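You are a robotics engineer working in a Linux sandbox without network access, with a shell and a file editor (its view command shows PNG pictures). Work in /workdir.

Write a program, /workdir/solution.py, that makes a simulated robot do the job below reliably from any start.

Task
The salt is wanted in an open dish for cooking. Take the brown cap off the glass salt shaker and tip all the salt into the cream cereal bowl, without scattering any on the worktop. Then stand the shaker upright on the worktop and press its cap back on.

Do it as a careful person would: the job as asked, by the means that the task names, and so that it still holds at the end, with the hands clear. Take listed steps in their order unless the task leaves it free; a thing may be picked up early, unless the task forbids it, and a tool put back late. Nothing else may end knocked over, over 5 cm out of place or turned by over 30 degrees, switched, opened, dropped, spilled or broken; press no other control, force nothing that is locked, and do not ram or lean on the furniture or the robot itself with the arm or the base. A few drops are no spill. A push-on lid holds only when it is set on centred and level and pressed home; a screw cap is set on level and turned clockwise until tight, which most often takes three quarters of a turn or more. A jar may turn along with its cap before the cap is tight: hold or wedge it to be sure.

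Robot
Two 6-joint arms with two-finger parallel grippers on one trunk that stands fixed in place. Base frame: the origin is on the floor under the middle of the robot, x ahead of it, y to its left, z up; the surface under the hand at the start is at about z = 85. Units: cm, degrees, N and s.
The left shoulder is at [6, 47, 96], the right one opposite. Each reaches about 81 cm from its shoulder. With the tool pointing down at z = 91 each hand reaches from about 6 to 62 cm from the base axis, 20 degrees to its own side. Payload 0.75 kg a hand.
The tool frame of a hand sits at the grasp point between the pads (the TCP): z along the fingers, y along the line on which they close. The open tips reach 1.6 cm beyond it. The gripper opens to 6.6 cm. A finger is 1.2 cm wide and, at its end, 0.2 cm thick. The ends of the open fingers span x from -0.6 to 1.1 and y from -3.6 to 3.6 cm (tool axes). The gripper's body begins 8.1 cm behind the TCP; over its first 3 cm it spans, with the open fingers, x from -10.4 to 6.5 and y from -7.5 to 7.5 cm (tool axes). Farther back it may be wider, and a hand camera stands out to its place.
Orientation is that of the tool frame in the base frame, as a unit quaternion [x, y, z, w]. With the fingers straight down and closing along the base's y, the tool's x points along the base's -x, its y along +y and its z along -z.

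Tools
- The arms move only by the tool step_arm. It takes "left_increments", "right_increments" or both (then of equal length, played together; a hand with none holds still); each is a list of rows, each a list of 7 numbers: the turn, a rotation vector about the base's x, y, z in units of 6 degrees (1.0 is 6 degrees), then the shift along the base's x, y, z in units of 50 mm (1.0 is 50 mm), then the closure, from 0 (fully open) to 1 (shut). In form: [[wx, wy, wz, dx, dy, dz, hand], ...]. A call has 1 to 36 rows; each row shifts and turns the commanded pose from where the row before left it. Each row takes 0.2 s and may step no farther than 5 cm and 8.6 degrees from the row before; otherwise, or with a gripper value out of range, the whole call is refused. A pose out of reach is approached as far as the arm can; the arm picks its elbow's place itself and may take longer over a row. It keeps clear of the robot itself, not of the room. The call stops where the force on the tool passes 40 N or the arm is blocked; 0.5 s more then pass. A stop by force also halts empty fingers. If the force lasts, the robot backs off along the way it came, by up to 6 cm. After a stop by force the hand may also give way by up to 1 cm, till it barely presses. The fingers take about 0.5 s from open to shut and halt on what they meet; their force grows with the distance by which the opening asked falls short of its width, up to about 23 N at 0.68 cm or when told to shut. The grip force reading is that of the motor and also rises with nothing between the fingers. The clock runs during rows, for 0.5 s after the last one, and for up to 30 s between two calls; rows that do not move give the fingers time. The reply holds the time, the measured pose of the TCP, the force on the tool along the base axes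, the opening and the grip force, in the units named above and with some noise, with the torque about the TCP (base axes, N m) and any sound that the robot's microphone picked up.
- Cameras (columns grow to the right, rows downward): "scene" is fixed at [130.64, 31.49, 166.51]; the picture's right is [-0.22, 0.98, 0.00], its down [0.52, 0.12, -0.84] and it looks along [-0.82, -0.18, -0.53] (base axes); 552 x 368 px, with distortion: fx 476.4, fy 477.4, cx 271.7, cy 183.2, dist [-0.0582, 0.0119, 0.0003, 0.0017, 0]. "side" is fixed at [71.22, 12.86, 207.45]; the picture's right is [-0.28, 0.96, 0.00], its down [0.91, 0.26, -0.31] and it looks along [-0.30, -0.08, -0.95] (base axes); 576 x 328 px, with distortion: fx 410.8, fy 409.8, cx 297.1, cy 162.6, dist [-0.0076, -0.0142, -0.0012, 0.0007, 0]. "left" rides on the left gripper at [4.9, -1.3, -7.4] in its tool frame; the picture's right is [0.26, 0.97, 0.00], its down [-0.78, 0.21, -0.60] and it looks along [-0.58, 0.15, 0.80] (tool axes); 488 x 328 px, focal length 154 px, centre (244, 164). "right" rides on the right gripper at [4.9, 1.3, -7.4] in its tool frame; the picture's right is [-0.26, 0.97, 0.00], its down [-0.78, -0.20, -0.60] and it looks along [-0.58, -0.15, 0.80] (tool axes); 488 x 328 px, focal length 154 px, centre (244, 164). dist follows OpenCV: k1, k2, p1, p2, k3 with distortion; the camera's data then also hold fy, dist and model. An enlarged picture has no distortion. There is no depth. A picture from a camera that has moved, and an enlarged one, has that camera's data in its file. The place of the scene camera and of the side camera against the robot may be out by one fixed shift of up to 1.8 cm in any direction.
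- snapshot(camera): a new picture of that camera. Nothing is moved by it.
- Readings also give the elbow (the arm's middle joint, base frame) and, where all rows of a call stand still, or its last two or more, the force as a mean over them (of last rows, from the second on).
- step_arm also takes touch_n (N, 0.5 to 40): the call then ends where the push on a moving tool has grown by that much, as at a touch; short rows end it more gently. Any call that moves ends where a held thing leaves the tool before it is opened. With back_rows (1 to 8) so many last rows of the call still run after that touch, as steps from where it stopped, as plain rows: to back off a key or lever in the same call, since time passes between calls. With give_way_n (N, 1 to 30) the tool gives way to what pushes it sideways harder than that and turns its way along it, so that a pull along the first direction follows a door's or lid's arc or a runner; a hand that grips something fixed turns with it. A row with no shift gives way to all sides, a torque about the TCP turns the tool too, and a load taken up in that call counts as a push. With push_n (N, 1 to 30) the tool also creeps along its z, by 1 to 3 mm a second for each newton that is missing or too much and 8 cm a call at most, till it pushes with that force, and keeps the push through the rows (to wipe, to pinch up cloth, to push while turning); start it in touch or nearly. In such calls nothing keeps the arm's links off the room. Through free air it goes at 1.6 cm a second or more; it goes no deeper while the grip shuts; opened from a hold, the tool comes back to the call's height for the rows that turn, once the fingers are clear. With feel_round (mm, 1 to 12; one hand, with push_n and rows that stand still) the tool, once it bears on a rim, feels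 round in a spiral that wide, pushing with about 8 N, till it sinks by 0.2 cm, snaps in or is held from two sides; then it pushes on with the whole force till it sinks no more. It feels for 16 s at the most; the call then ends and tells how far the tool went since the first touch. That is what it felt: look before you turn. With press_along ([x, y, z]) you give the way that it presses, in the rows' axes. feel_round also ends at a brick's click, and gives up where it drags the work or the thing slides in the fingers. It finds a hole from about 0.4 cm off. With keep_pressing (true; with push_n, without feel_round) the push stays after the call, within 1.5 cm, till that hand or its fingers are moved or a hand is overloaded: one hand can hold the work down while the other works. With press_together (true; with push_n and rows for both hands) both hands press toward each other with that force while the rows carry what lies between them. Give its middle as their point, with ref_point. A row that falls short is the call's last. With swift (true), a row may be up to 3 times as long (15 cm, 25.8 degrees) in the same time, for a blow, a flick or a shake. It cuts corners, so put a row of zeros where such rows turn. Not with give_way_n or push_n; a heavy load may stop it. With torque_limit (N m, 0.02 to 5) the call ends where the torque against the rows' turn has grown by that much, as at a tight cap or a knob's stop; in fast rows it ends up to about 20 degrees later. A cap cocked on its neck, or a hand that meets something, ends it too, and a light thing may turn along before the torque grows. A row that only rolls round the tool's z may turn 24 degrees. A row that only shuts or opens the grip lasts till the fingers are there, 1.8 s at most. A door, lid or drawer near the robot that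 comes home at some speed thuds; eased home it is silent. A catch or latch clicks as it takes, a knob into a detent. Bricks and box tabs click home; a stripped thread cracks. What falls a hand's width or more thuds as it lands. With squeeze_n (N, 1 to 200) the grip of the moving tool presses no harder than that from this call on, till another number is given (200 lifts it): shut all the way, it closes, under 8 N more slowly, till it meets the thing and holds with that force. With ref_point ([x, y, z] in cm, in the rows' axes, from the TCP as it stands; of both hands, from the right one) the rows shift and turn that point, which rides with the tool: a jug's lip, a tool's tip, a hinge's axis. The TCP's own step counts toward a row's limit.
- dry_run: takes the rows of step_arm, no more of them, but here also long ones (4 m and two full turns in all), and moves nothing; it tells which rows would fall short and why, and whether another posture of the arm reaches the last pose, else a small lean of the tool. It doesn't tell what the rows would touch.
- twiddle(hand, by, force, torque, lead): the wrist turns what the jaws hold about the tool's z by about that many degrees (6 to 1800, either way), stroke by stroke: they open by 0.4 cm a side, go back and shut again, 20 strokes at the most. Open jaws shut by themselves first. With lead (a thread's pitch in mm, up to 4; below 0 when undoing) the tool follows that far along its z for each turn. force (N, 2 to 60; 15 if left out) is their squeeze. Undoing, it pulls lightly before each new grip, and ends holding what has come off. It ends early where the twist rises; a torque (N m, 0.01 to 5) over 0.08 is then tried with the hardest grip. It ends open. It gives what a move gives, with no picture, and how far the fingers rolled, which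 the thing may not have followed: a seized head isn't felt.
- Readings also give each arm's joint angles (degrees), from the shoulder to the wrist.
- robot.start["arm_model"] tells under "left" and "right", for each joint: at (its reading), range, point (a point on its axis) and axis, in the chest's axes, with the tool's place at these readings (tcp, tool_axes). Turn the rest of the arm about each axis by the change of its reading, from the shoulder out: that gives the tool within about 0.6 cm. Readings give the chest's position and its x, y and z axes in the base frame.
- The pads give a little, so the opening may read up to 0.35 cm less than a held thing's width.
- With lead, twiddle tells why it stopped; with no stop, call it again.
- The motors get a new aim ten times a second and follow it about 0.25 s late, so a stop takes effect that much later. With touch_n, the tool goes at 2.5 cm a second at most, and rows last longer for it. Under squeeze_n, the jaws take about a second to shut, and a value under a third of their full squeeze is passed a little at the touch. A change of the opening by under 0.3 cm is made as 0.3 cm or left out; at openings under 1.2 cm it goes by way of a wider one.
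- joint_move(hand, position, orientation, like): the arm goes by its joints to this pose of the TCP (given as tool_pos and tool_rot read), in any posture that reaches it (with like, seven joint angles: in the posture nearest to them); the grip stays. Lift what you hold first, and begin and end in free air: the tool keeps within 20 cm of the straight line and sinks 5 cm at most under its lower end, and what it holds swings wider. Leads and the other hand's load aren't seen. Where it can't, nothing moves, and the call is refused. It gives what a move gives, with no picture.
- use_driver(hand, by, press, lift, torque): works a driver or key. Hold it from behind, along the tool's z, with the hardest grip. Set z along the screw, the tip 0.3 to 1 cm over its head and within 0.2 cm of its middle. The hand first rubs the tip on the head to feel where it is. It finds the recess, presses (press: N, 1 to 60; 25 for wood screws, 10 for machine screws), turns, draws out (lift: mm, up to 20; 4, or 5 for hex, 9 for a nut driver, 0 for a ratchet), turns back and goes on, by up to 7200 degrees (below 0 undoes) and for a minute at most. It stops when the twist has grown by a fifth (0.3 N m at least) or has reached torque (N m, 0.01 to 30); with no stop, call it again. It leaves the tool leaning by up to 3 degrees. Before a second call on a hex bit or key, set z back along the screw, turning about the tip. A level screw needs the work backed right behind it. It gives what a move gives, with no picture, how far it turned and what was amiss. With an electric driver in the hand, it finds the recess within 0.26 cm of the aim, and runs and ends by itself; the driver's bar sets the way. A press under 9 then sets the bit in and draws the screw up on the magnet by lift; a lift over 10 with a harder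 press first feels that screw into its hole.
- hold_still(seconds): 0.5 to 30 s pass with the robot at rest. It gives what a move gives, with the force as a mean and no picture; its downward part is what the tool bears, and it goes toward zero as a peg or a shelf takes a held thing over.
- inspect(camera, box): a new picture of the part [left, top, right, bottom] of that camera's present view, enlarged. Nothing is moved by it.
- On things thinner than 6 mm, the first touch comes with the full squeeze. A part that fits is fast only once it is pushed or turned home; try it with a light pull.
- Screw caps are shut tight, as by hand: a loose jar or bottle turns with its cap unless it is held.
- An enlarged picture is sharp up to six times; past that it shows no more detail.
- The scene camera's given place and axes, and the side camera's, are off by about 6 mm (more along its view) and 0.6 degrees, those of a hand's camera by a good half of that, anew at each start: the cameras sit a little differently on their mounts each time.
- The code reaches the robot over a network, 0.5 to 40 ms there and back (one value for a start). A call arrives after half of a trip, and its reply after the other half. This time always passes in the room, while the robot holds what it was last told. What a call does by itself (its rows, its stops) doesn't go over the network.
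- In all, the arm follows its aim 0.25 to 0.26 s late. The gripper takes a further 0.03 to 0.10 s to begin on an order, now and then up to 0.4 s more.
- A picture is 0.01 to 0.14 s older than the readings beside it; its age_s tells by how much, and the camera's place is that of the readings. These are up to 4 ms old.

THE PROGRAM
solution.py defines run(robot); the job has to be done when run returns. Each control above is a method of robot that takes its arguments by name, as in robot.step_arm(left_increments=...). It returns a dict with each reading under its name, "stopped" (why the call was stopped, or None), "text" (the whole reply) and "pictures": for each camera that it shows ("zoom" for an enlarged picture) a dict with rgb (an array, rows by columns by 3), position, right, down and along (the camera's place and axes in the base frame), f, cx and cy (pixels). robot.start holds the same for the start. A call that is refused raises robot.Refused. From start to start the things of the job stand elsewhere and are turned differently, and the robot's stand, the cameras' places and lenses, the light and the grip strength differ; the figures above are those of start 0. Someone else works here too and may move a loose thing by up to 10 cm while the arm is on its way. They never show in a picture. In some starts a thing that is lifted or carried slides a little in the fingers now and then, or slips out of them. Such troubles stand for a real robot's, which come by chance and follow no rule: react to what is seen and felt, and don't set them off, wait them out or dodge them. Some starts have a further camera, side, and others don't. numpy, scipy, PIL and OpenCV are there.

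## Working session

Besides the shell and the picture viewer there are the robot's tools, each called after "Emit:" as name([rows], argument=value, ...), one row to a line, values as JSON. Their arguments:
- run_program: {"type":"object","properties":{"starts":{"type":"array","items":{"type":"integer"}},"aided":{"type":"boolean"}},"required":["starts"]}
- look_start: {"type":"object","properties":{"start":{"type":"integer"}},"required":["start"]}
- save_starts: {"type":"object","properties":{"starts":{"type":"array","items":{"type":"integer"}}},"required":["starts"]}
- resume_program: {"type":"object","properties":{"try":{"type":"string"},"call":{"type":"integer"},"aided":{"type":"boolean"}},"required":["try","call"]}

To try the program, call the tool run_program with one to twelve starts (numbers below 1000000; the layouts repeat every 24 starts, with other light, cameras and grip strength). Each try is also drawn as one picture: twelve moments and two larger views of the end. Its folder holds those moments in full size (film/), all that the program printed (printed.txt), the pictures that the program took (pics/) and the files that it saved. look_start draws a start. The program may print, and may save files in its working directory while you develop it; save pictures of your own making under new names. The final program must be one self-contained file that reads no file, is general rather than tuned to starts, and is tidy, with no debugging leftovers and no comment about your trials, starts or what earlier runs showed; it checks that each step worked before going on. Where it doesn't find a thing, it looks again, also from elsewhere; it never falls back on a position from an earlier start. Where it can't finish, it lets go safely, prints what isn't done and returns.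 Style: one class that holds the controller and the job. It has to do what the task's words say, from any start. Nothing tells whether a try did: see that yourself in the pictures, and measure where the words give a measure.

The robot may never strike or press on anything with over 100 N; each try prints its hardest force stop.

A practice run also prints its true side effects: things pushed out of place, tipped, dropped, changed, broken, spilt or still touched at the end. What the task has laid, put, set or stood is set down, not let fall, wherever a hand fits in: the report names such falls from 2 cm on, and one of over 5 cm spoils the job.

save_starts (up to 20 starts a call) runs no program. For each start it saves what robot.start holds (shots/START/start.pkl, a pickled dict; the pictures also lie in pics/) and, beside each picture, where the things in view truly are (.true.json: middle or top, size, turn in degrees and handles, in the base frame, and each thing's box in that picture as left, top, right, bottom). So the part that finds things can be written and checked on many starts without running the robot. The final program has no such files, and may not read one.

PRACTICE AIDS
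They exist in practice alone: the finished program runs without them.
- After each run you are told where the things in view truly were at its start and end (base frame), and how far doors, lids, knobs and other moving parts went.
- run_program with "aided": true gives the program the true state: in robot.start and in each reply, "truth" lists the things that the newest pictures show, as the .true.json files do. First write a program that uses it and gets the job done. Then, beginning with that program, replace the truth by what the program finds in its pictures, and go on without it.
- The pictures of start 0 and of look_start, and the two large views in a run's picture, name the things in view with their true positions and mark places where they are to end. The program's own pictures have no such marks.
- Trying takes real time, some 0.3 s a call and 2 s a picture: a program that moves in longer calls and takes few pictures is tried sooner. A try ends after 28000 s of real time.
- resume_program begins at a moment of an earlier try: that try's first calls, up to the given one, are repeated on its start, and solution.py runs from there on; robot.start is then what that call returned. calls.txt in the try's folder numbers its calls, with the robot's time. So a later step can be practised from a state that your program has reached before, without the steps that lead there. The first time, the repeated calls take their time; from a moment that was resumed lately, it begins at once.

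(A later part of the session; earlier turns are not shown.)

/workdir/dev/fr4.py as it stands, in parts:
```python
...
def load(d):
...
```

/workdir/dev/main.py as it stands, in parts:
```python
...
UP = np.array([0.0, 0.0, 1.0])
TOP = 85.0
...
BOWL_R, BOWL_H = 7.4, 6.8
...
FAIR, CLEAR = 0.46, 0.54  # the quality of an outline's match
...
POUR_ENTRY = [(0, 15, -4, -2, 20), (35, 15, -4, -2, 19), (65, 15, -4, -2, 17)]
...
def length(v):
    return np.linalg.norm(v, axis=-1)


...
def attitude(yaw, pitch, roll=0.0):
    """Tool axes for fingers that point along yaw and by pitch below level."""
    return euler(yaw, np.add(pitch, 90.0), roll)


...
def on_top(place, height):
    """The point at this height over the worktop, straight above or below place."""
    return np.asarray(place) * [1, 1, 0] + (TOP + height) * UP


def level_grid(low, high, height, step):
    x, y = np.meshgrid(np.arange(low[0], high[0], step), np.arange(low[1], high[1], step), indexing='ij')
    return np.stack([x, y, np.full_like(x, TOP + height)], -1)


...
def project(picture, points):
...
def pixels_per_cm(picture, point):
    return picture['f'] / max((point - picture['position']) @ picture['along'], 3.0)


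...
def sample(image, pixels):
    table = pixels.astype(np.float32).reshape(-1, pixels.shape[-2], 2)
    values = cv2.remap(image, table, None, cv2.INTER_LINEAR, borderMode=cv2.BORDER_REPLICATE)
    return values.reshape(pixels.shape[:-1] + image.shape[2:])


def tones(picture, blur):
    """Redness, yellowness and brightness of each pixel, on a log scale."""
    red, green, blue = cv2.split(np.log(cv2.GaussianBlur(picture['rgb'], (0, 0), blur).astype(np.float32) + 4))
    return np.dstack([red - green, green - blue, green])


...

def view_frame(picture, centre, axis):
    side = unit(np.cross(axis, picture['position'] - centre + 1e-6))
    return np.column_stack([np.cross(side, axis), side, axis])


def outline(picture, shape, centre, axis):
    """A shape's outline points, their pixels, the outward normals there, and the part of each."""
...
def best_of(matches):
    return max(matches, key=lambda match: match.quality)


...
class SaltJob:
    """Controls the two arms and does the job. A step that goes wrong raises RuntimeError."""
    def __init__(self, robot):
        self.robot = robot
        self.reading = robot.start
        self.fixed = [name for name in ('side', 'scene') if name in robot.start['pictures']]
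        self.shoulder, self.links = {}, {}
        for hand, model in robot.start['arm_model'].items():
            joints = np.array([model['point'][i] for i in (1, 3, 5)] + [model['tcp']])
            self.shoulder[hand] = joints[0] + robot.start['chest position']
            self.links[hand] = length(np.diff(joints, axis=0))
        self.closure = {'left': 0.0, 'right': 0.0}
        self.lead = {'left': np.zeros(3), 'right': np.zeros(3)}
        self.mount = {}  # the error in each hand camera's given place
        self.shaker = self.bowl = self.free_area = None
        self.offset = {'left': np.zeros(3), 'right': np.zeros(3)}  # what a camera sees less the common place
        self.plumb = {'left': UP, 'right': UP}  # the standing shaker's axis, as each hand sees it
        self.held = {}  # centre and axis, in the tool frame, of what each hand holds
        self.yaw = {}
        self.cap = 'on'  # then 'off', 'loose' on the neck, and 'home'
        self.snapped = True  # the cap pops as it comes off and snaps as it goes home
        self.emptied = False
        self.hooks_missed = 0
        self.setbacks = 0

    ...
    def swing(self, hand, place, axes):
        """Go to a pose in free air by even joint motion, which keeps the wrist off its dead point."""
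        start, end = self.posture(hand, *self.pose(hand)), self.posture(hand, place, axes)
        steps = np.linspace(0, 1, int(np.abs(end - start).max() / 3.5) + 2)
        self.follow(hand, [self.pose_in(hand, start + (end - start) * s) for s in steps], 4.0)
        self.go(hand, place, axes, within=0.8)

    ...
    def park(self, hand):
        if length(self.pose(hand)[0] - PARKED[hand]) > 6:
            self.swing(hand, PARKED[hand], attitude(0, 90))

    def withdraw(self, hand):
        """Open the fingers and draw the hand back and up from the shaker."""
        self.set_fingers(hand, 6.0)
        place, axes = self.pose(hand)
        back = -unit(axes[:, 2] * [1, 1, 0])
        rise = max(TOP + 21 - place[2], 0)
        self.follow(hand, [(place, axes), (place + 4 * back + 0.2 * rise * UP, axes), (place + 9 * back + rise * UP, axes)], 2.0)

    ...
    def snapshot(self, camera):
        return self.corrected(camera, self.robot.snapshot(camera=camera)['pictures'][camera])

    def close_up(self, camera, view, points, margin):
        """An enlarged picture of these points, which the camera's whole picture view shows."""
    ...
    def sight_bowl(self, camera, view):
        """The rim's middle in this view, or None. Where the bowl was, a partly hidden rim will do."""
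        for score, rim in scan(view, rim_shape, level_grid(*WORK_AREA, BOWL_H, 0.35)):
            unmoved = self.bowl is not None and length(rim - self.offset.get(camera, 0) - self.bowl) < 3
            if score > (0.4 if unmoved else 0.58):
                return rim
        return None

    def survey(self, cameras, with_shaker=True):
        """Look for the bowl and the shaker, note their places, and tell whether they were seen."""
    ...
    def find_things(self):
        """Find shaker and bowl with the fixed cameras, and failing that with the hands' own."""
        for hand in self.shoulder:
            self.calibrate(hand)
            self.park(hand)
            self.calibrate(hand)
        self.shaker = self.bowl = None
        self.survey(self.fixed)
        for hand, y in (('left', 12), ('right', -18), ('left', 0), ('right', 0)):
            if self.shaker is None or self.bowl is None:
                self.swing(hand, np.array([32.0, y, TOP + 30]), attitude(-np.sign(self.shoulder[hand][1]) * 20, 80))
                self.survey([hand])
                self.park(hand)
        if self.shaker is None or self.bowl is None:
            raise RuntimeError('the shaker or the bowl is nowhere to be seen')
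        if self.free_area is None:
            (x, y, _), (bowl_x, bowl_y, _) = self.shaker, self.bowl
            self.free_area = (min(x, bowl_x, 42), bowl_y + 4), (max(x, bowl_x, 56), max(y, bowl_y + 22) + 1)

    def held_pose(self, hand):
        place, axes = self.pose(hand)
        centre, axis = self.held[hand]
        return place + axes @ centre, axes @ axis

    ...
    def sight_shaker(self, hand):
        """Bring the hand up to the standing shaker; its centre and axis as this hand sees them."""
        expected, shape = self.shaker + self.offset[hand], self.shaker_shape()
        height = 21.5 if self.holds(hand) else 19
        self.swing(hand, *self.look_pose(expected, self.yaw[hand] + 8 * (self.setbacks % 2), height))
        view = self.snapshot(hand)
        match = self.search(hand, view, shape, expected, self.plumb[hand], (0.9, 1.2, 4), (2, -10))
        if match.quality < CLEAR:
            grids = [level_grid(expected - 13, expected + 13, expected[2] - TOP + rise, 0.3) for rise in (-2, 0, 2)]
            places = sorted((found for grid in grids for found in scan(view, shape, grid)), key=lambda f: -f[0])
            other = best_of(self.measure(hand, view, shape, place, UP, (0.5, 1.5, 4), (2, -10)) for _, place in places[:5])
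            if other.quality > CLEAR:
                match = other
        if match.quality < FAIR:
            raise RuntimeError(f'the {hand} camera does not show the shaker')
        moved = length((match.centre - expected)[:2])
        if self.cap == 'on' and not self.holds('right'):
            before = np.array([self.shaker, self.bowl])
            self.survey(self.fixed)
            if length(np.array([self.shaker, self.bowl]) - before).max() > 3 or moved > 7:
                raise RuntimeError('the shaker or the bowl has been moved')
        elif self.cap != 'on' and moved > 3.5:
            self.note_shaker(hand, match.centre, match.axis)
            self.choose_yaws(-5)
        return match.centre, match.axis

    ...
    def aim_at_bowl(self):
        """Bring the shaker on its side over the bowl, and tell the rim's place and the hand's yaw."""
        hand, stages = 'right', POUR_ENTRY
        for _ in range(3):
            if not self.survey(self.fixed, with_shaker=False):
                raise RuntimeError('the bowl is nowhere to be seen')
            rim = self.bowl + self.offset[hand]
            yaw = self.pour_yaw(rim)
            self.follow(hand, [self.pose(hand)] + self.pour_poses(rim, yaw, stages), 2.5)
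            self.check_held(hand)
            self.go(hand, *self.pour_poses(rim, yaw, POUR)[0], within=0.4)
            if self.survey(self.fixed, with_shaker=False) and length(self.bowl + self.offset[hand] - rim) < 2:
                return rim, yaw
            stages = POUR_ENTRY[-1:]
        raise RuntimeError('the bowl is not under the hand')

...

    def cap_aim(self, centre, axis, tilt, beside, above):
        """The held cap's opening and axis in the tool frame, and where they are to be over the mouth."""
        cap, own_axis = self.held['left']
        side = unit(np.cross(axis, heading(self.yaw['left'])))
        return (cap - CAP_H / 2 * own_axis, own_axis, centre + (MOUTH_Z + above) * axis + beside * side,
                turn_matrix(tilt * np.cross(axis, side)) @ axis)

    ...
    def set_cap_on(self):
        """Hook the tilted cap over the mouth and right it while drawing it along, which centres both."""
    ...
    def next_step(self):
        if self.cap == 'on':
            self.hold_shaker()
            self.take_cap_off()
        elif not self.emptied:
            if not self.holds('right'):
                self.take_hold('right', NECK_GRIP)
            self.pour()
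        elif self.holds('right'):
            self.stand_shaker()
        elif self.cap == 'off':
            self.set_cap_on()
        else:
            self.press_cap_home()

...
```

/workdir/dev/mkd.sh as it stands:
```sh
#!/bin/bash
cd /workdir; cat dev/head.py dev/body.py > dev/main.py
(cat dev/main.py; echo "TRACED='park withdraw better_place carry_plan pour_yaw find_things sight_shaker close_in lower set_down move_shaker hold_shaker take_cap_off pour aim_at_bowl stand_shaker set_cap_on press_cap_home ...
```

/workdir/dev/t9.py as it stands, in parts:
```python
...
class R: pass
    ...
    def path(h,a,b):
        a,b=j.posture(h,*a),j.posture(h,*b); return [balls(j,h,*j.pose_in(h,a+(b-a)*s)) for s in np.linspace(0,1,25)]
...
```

View /workdir/dev/t.png

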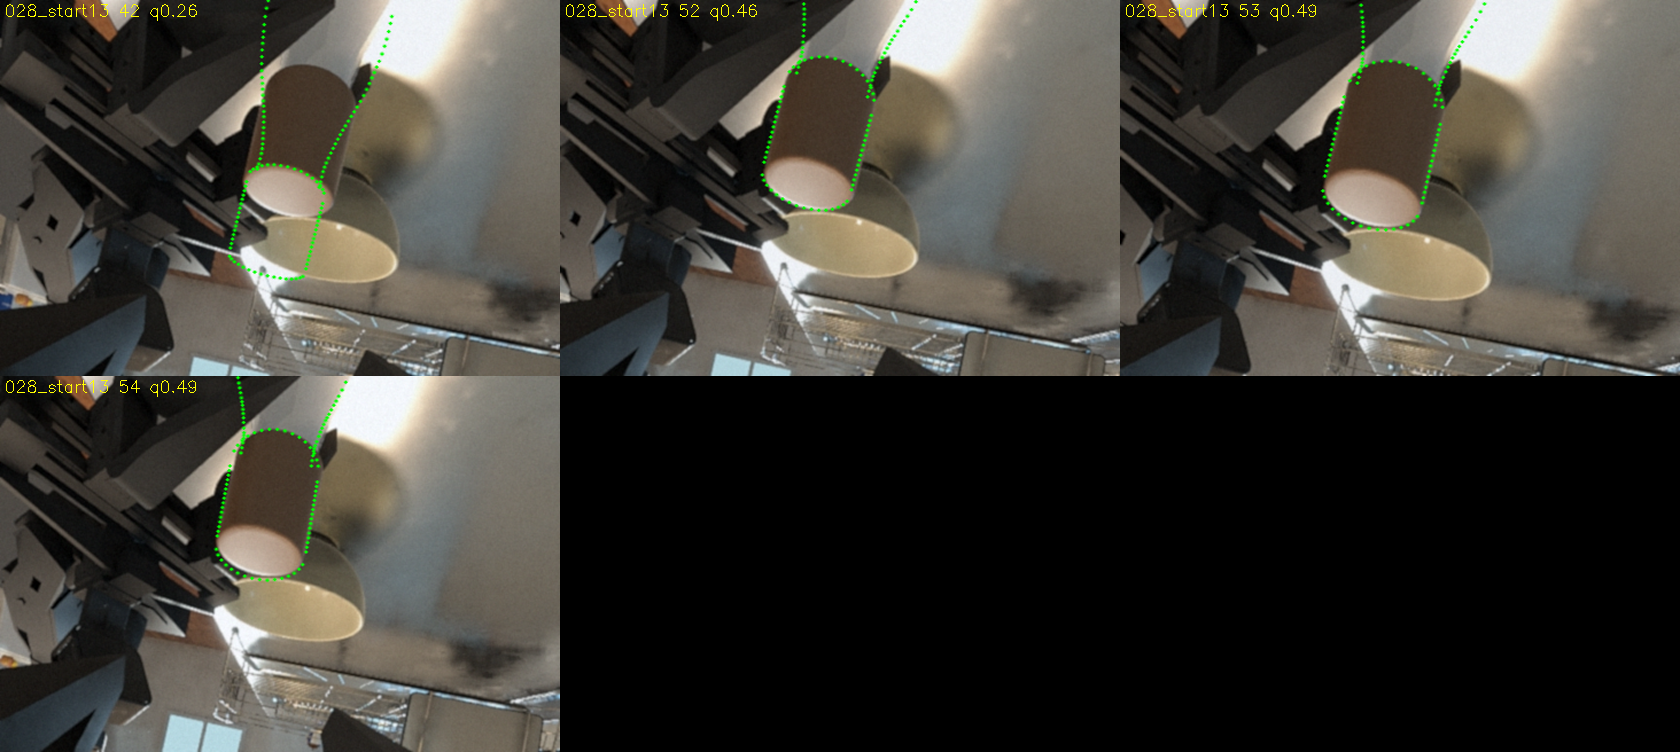

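```bash
cd /workdir; cat > dev/bw.py <<'EOF'
import sys,pickle,glob; sys.path.insert(0,'dev')
from main import *
rows=[]
for r in sorted(glob.glob('runs/%s_*'%sys.argv[1])):
    B=pickle.load(open(r+'/bowls.pkl','rb')); ims=[]
    for cam in ('scene','side'):
        for tag in ('before','after'):
            b=[x for x in B if x['cam']==cam and x['tag']==tag]
            if not b: ims.append(np.zeros((140,200,3),np.uint8)); continue
            b=b[-1]; im=b['pic']['rgb'].copy()
            _,px,_,_=outline(b['pic'],rim_shape,b['rim'],UP)
            for u,v in px[::4]: cv2.circle(im,(int(u),int(v)),2,(0,255,0),-1)
            im=cv2.resize(im,(200,140),interpolation=cv2.INTER_AREA); cv2.putText(im,r[-7:]+cam,(2,12),0,.4,(255,255,0),1); ims.append(im)
    rows.append(np.hstack(ims))
if len(rows)%2: rows.append(0*rows[0])
cv2.imwrite('dev/t.png',np.vstack([np.hstack(rows[i:i+2]) for i in range(0,len(rows),2)])[...,::-1])
EOF
python3 dev/bw.py 028
```

```text
(no output)
```

View /workdir/dev/t.png

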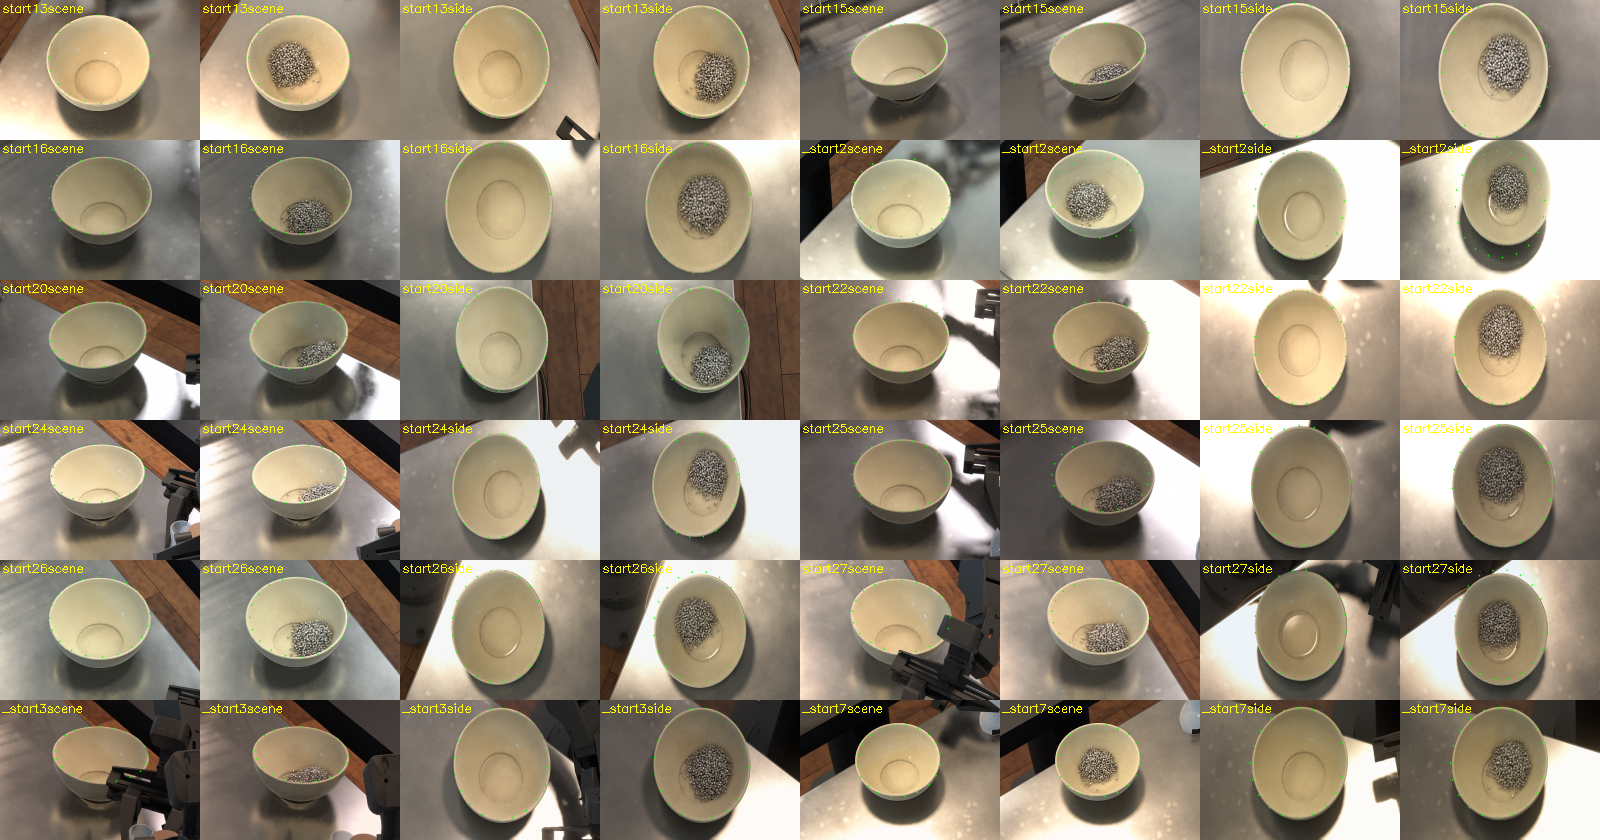

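```bash
cd /workdir; cat > dev/bw2.py <<'EOF'
import sys,pickle,glob; sys.path.insert(0,'dev')
from main import *
def grain_area(picture, rim):
    scale = pixels_per_cm(picture, rim)
    light = tones(picture, 0.04 * scale)[..., 2]
    fine = gaussian_filter(np.minimum(np.abs(light - gaussian_filter(light, 0.15 * scale)), 0.08), 0.4 * scale)
    grid = level_grid(rim - 6, rim + 6, BOWL_H, 0.2)
    grid = grid[length(grid - on_top(rim, BOWL_H)) < 6]
    v = sample(fine, project(picture, grid))
    return scale, np.percentile(v,[50,90,97]).round(3), [round(float(np.sum(v > t) * 0.04),1) for t in (0.03,0.04,0.05)]
for r in sorted(glob.glob('runs/%s_*'%sys.argv[1])):
    B=pickle.load(open(r+'/bowls.pkl','rb'))
    for cam in ('scene','side'):
        print(r[-7:],cam,end=' ')
        for tag in ('before','after'):
            b=[x for x in B if x['cam']==cam and x['tag']==tag]
            if b: s,p,a=grain_area(b[-1]['pic'],b[-1]['rim']); print('%.0f'%s,p,a,end='   ')
        print()
EOF
python3 dev/bw2.py 028; for d in shots/*; do python3 - <<EOF
import pickle
s=pickle.load(open('$d/start.pkl','rb')); print('$d'[6:], 'side' in s['pictures'], end='; ')
EOF
done
```

```text
start13 scene 19 [0.004 0.013 0.019] [0.0, 0.0, 0.0]   19 [0.015 0.073 0.074] [45.8, 41.3, 36.8]   
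start13 side 18 [0.005 0.014 0.022] [0.0, 0.0, 0.0]   18 [0.012 0.072 0.073] [38.0, 34.4, 30.7]   
start15 scene 17 [0.003 0.013 0.026] [0.5, 0.0, 0.0]   17 [0.004 0.041 0.07 ] [14.0, 11.4, 9.5]   
start15 side 21 [0.004 0.012 0.019] [0.0, 0.0, 0.0]   21 [0.011 0.071 0.072] [40.2, 35.5, 31.3]   
start16 scene 18 [0.006 0.017 0.027] [0.4, 0.0, 0.0]   18 [0.008 0.071 0.072] [29.4, 26.5, 23.4]   
start16 side 20 [0.005 0.014 0.018] [0.0, 0.0, 0.0]   20 [0.014 0.07  0.072] [45.3, 39.6, 34.7]   
_start2 scene 18 [0.004 0.014 0.022] [0.0, 0.0, 0.0]   18 [0.019 0.07  0.071] [47.3, 40.3, 33.0]   
_start2 side 18 [0.006 0.02  0.035] [4.8, 2.6, 0.7]   17 [0.025 0.071 0.073] [52.5, 43.6, 33.3]   
start20 scene 18 [0.006 0.017 0.028] [1.4, 0.0, 0.0]   18 [0.008 0.058 0.07 ] [18.9, 15.4, 13.2]   
start20 side 18 [0.004 0.014 0.022] [0.0, 0.0, 0.0]   18 [0.008 0.07  0.072] [29.3, 26.3, 23.8]   
start22 scene 18 [0.008 0.017 0.027] [1.2, 0.0, 0.0]   18 [0.01  0.071 0.072] [30.2, 27.2, 24.5]   
start22 side 18 [0.004 0.014 0.019] [0.0, 0.0, 0.0]   18 [0.017 0.072 0.073] [44.0, 39.5, 35.4]   
start24 scene 17 [0.004 0.012 0.025] [0.0, 0.0, 0.0]   17 [0.005 0.031 0.064] [11.9, 8.3, 6.3]   
start24 side 17 [0.004 0.014 0.022] [0.0, 0.0, 0.0]   17 [0.015 0.072 0.074] [43.4, 37.9, 33.6]   
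start25 scene 18 [0.006 0.017 0.027] [0.9, 0.0, 0.0]   18 [0.008 0.07  0.072] [27.7, 23.8, 20.8]   
start25 side 19 [0.004 0.017 0.021] [1.5, 0.4, 0.0]   19 [0.02  0.071 0.072] [47.8, 41.2, 36.0]   
start26 scene 19 [0.003 0.014 0.024] [0.0, 0.0, 0.0]   19 [0.005 0.07  0.072] [28.1, 25.2, 22.6]   
start26 side 18 [0.007 0.018 0.025] [2.0, 0.8, 0.0]   18 [0.017 0.072 0.073] [42.0, 36.0, 30.8]   
start27 scene 18 [0.004 0.014 0.022] [0.6, 0.0, 0.0]   18 [0.005 0.069 0.071] [26.6, 23.3, 20.2]   
start27 side 18 [0.006 0.022 0.036] [6.3, 2.2, 0.2]   18 [0.018 0.072 0.072] [45.4, 38.8, 33.1]   
_start3 scene 17 [0.004 0.029 0.056] [10.6, 7.2, 4.8]   17 [0.005 0.033 0.066] [11.8, 9.8, 7.8]   
_start3 side 18 [0.007 0.016 0.024] [0.0, 0.0, 0.0]   18 [0.02  0.073 0.074] [48.5, 42.7, 37.9]   
_start7 scene 15 [0.005 0.015 0.024] [0.0, 0.0, 0.0]   15 [0.016 0.073 0.074] [46.1, 40.6, 35.0]   
_start7 side 18 [0.005 0.015 0.024] [0.2, 0.0, 0.0]   18 [0.013 0.07  0.072] [41.7, 36.8, 31.5]   
0 True; 1 True; 10 True; 11 True; 12 True; 13 True; 14 True; 15 True; 16 True; 17 True; 18 True; 19 True; 2 True; 20 True; 21 True; 22 True; 23 True; 24 True; 25 True; 26 True; 27 True; 28 True; 29 True; 3 True; 30 True; 31 True; 32 True; 33 True; 34 True; 35 True; 36 True; 37 True; 38 True; 39 True; 4 True; 5 True; 6 True; 7 True; 8 True; 9 True; 
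```

```bash
cd /workdir; for r in runs/028_*; do echo -n "$r "; awk '/> aim_at_bowl/{f=1} /= aim_at_bowl/{f=0} f&&/SCAN rim/{printf "%s ", $5; for(i=6;i<=NF;i++){printf "%s",$i" "; if($i~/\]/){printf "(%s) | ", $(i+1); break}}}' $r/log.txt; echo; done; python3 - <<'EOF'
import json,glob
for i in range(0,24):
    import pickle,numpy as np
    s=pickle.load(open(f'/workdir/shots/{i}/start.pkl','rb')); print(i,np.round(s['pictures']['scene']['position']),end='; ')
EOF
```

```text
runs/028_start13 0.72 [ 45. -12.6] (0.38) | 0.74 [ 43.6 -11.9] (0.39) | 0.57 [ 45. -12.6] (0.39) | 0.48 [ 44. -12.3] (0.39) | 
runs/028_start15 0.87 [ 63.2 -26.6] (0.38) | 0.86 [ 62.9 -27.3] (0.39) | 0.71 [ 63.2 -27. ] (0.38) | 0.86 [ 62.9 -27.3] (0.42) | 
runs/028_start16 0.84 [ 55.5 -14. ] (0.37) | 0.85 [ 53.8 -16.8] (0.36) | 0.71 [ 55.5 -14. ] (0.39) | 0.82 [ 53.8 -16.8] (0.41) | 
runs/028_start2 0.72 [ 40.8 -16.5] (0.40) | 0.82 [ 41.5 -17.2] (0.42) | 0.57 [ 41.2 -16.5] (0.39) | 0.53 [ 41.5 -17.2] (0.42) | 
runs/028_start20 0.87 [ 40.8 -29.8] (0.32) | 0.87 [ 41.2 -29.8] (0.44) | 0.75 [ 40.8 -30.1] (0.34) | 0.84 [ 41.2 -29.8] (0.44) | 
runs/028_start22 0.80 [53.8 -6.3] (0.41) | 0.80 [54.5 -6. ] (0.38) | 0.60 [53.4 -6.3] (0.40) | 0.80 [54.5 -6. ] (0.38) | 
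runs/028_start24 0.82 [ 41.2 -18.9] (0.44) | 0.86 [ 41.5 -19.3] (0.44) | 0.71 [ 41.2 -18.6] (0.44) | 0.82 [ 41.9 -18.9] (0.43) | 
runs/028_start25 0.76 [46.4 -2.5] (0.40) | 0.82 [45.7 -2.1] (0.43) | 0.68 [46.4 -2.5] (0.38) | 0.81 [45.7 -2.5] (0.41) | 
runs/028_start26 0.84 [ 40.8 -15.8] (0.48) | 0.85 [ 42.6 -17.9] (0.40) | 0.64 [ 40.8 -16.1] (0.47) | 0.79 [ 42.9 -17.9] (0.34) | 
runs/028_start27 0.76 [39.1 -8.4] (0.45) | 0.59 [ 38.7 -11.6] (0.38) | 0.64 [38.7 -8.8] (0.45) | 0.76 [ 38.7 -11.2] (0.43) | 
runs/028_start3 0.77 [39.1 -9.1] (0.37) | 0.55 [ 38.4 -10.9] (0.40) | 0.73 [39.1 -9.1] (0.34) | 0.73 [ 38.4 -10.5] (0.42) | 
runs/028_start7 0.80 [38.7 -9.8] (0.41) | 0.81 [ 36.6 -10.5] (0.50) | 0.71 [38.4 -9.5] (0.42) | 0.59 [ 37. -10.5] (0.52) | 
0 [131.  31. 167.]; 1 [104. -35. 169.]; 2 [ 77. -71. 168.]; 3 [ 93.  66. 156.]; 4 [ 94. -79. 199.]; 5 [ 33. -69. 173.]; 6 [ -2.  74. 166.]; 7 [ 94. -41. 189.]; 8 [ 99.  29. 176.]; 9 [101.  53. 179.]; 10 [121. -41. 152.]; 11 [111.  71. 163.]; 12 [ 76. -69. 172.]; 13 [ 67. -63. 173.]; 14 [106. -20. 179.]; 15 [100.  68. 171.]; 16 [115.  58. 200.]; 17 [103.  49. 165.]; 18 [ 94. -68. 163.]; 19 [ 84. -61. 178.]; 20 [114.  43. 184.]; 21 [ 20.  71. 164.]; 22 [107.  45. 165.]; 23 [ 85. -68. 169.]; 
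```

```bash
cd /workdir; cp dev/main.py dev/main_v3.py; python3 - <<'EOF'
import re
h=open('dev/head.py').read(); b=open('dev/body.py').read()
def rep(s,a,c):
    assert s.count(a)==1,a
    return s.replace(a,c)
h=rep(h,'''def view_frame(''','''def shows_grains(picture, rim):
    """Whether a patch within this rim is grainy, unlike the bowl's smooth glaze."""
    scale = pixels_per_cm(picture, rim)
    light = tones(picture, 0.04 * scale)[..., 2]
    grain = gaussian_filter(np.minimum(np.abs(light - gaussian_filter(light, 0.15 * scale)), 0.08), 0.4 * scale)
    grid = level_grid(rim - 6, rim + 6, BOWL_H, 0.2)
    return np.percentile(sample(grain, project(picture, grid))[length(grid - rim) < 6], 97) > 0.045


def view_frame(''')
b=rep(b,'''            if other.quality > CLEAR:
                match = other
''','''            if other.quality > CLEAR or length(other.centre - match.centre) < 1:
                match = best_of([match, other])
''')
b=rep(b,'''        hand, stages = 'right', POUR_ENTRY
        for _ in range(3):
            if not self.survey(self.fixed, with_shaker=False):
                raise RuntimeError('the bowl is nowhere to be seen')
            rim =''','''        hand, stages = 'right', POUR_ENTRY
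        seen = self.survey(self.fixed, with_shaker=False)
        for _ in range(3):
            rim =''')
b=rep(b,'''            if self.survey(self.fixed, with_shaker=False) and length(self.bowl + self.offset[hand] - rim) < 2:
''','''            seen |= self.survey(self.fixed, with_shaker=False)
            if seen and length(self.bowl + self.offset[hand] - rim) < 2:
''')
b=rep(b,'''                self.swing(hand, np.array([32.0, y, TOP + 30]), attitude(-np.sign(self.shoulder[hand][1]) * 20, 80))
''','''                self.overlook(hand, y)
''')
b=rep(b,'''    def withdraw(self, hand):''','''    def overlook(self, hand, y):
        self.swing(hand, np.array([32.0, y, TOP + 30]), attitude(-np.sign(self.shoulder[hand][1]) * 20, 80))

    def withdraw(self, hand):''')
b=rep(b,'''    def held_pose(self, hand):''','''    def sees_salt(self, camera):
        view = self.snapshot(camera)
        rim = self.sight_bowl(camera, view)
        return rim is not None and shows_grains(self.close_up(camera, view, [rim], 8), rim)

    def held_pose(self, hand):''')
b=rep(b,'''    def cap_aim(self''','''    def check_salt(self):
        self.salt_seen = any(self.sees_salt(camera) for camera in self.fixed)
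        if not self.salt_seen:
            self.overlook('right', self.bowl[1])
            self.salt_seen = self.sees_salt('right')
            self.park('right')

    def cap_aim(self''')
b=rep(b,'''        self.emptied = False
''','''        self.emptied = False
        self.salt_seen = None  # whether it shows in the bowl, once that has been looked at
''')
b=rep(b,'''        elif self.cap == 'off':
            self.set_cap_on()''','''        elif self.salt_seen is None:
            self.check_salt()
        elif self.cap == 'off':
            self.set_cap_on()''')
b=rep(b,'''        if not self.emptied:
            print('Not done: the salt is not in the bowl.')''','''        if not self.salt_seen:
            print('Not done: the salt has not been seen in the bowl.')''')
open('dev/head.py','w').write(h); open('dev/body.py','w').write(b)
EOF
cat > dev/e12.py <<'EOF'
_init = SaltJob.__init__
def init_(self, robot):
    _init(self, robot); self.fixed = ['scene']
SaltJob.__init__ = init_
_cs = SaltJob.check_salt
def cs_(self):
    _cs(self); print('salt by scene', self.salt_seen)
    self.overlook('right', self.bowl[1]); print('salt by hand', self.sees_salt('right')); self.park('right')
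SaltJob.check_salt = cs_
EOF
sed -i "s/TRACED='park/TRACED='check_salt park/" dev/mkd.sh; dev/mkd.sh e12; python3 -c "import ast;ast.parse(open('solution.py').read())"; rm -rf runs/00* runs/01*; du -sh runs; df -h /workdir | tail -1
```

```text
3.0G	runs
/dev/vda        252G  5.7G   76G   7% /
```

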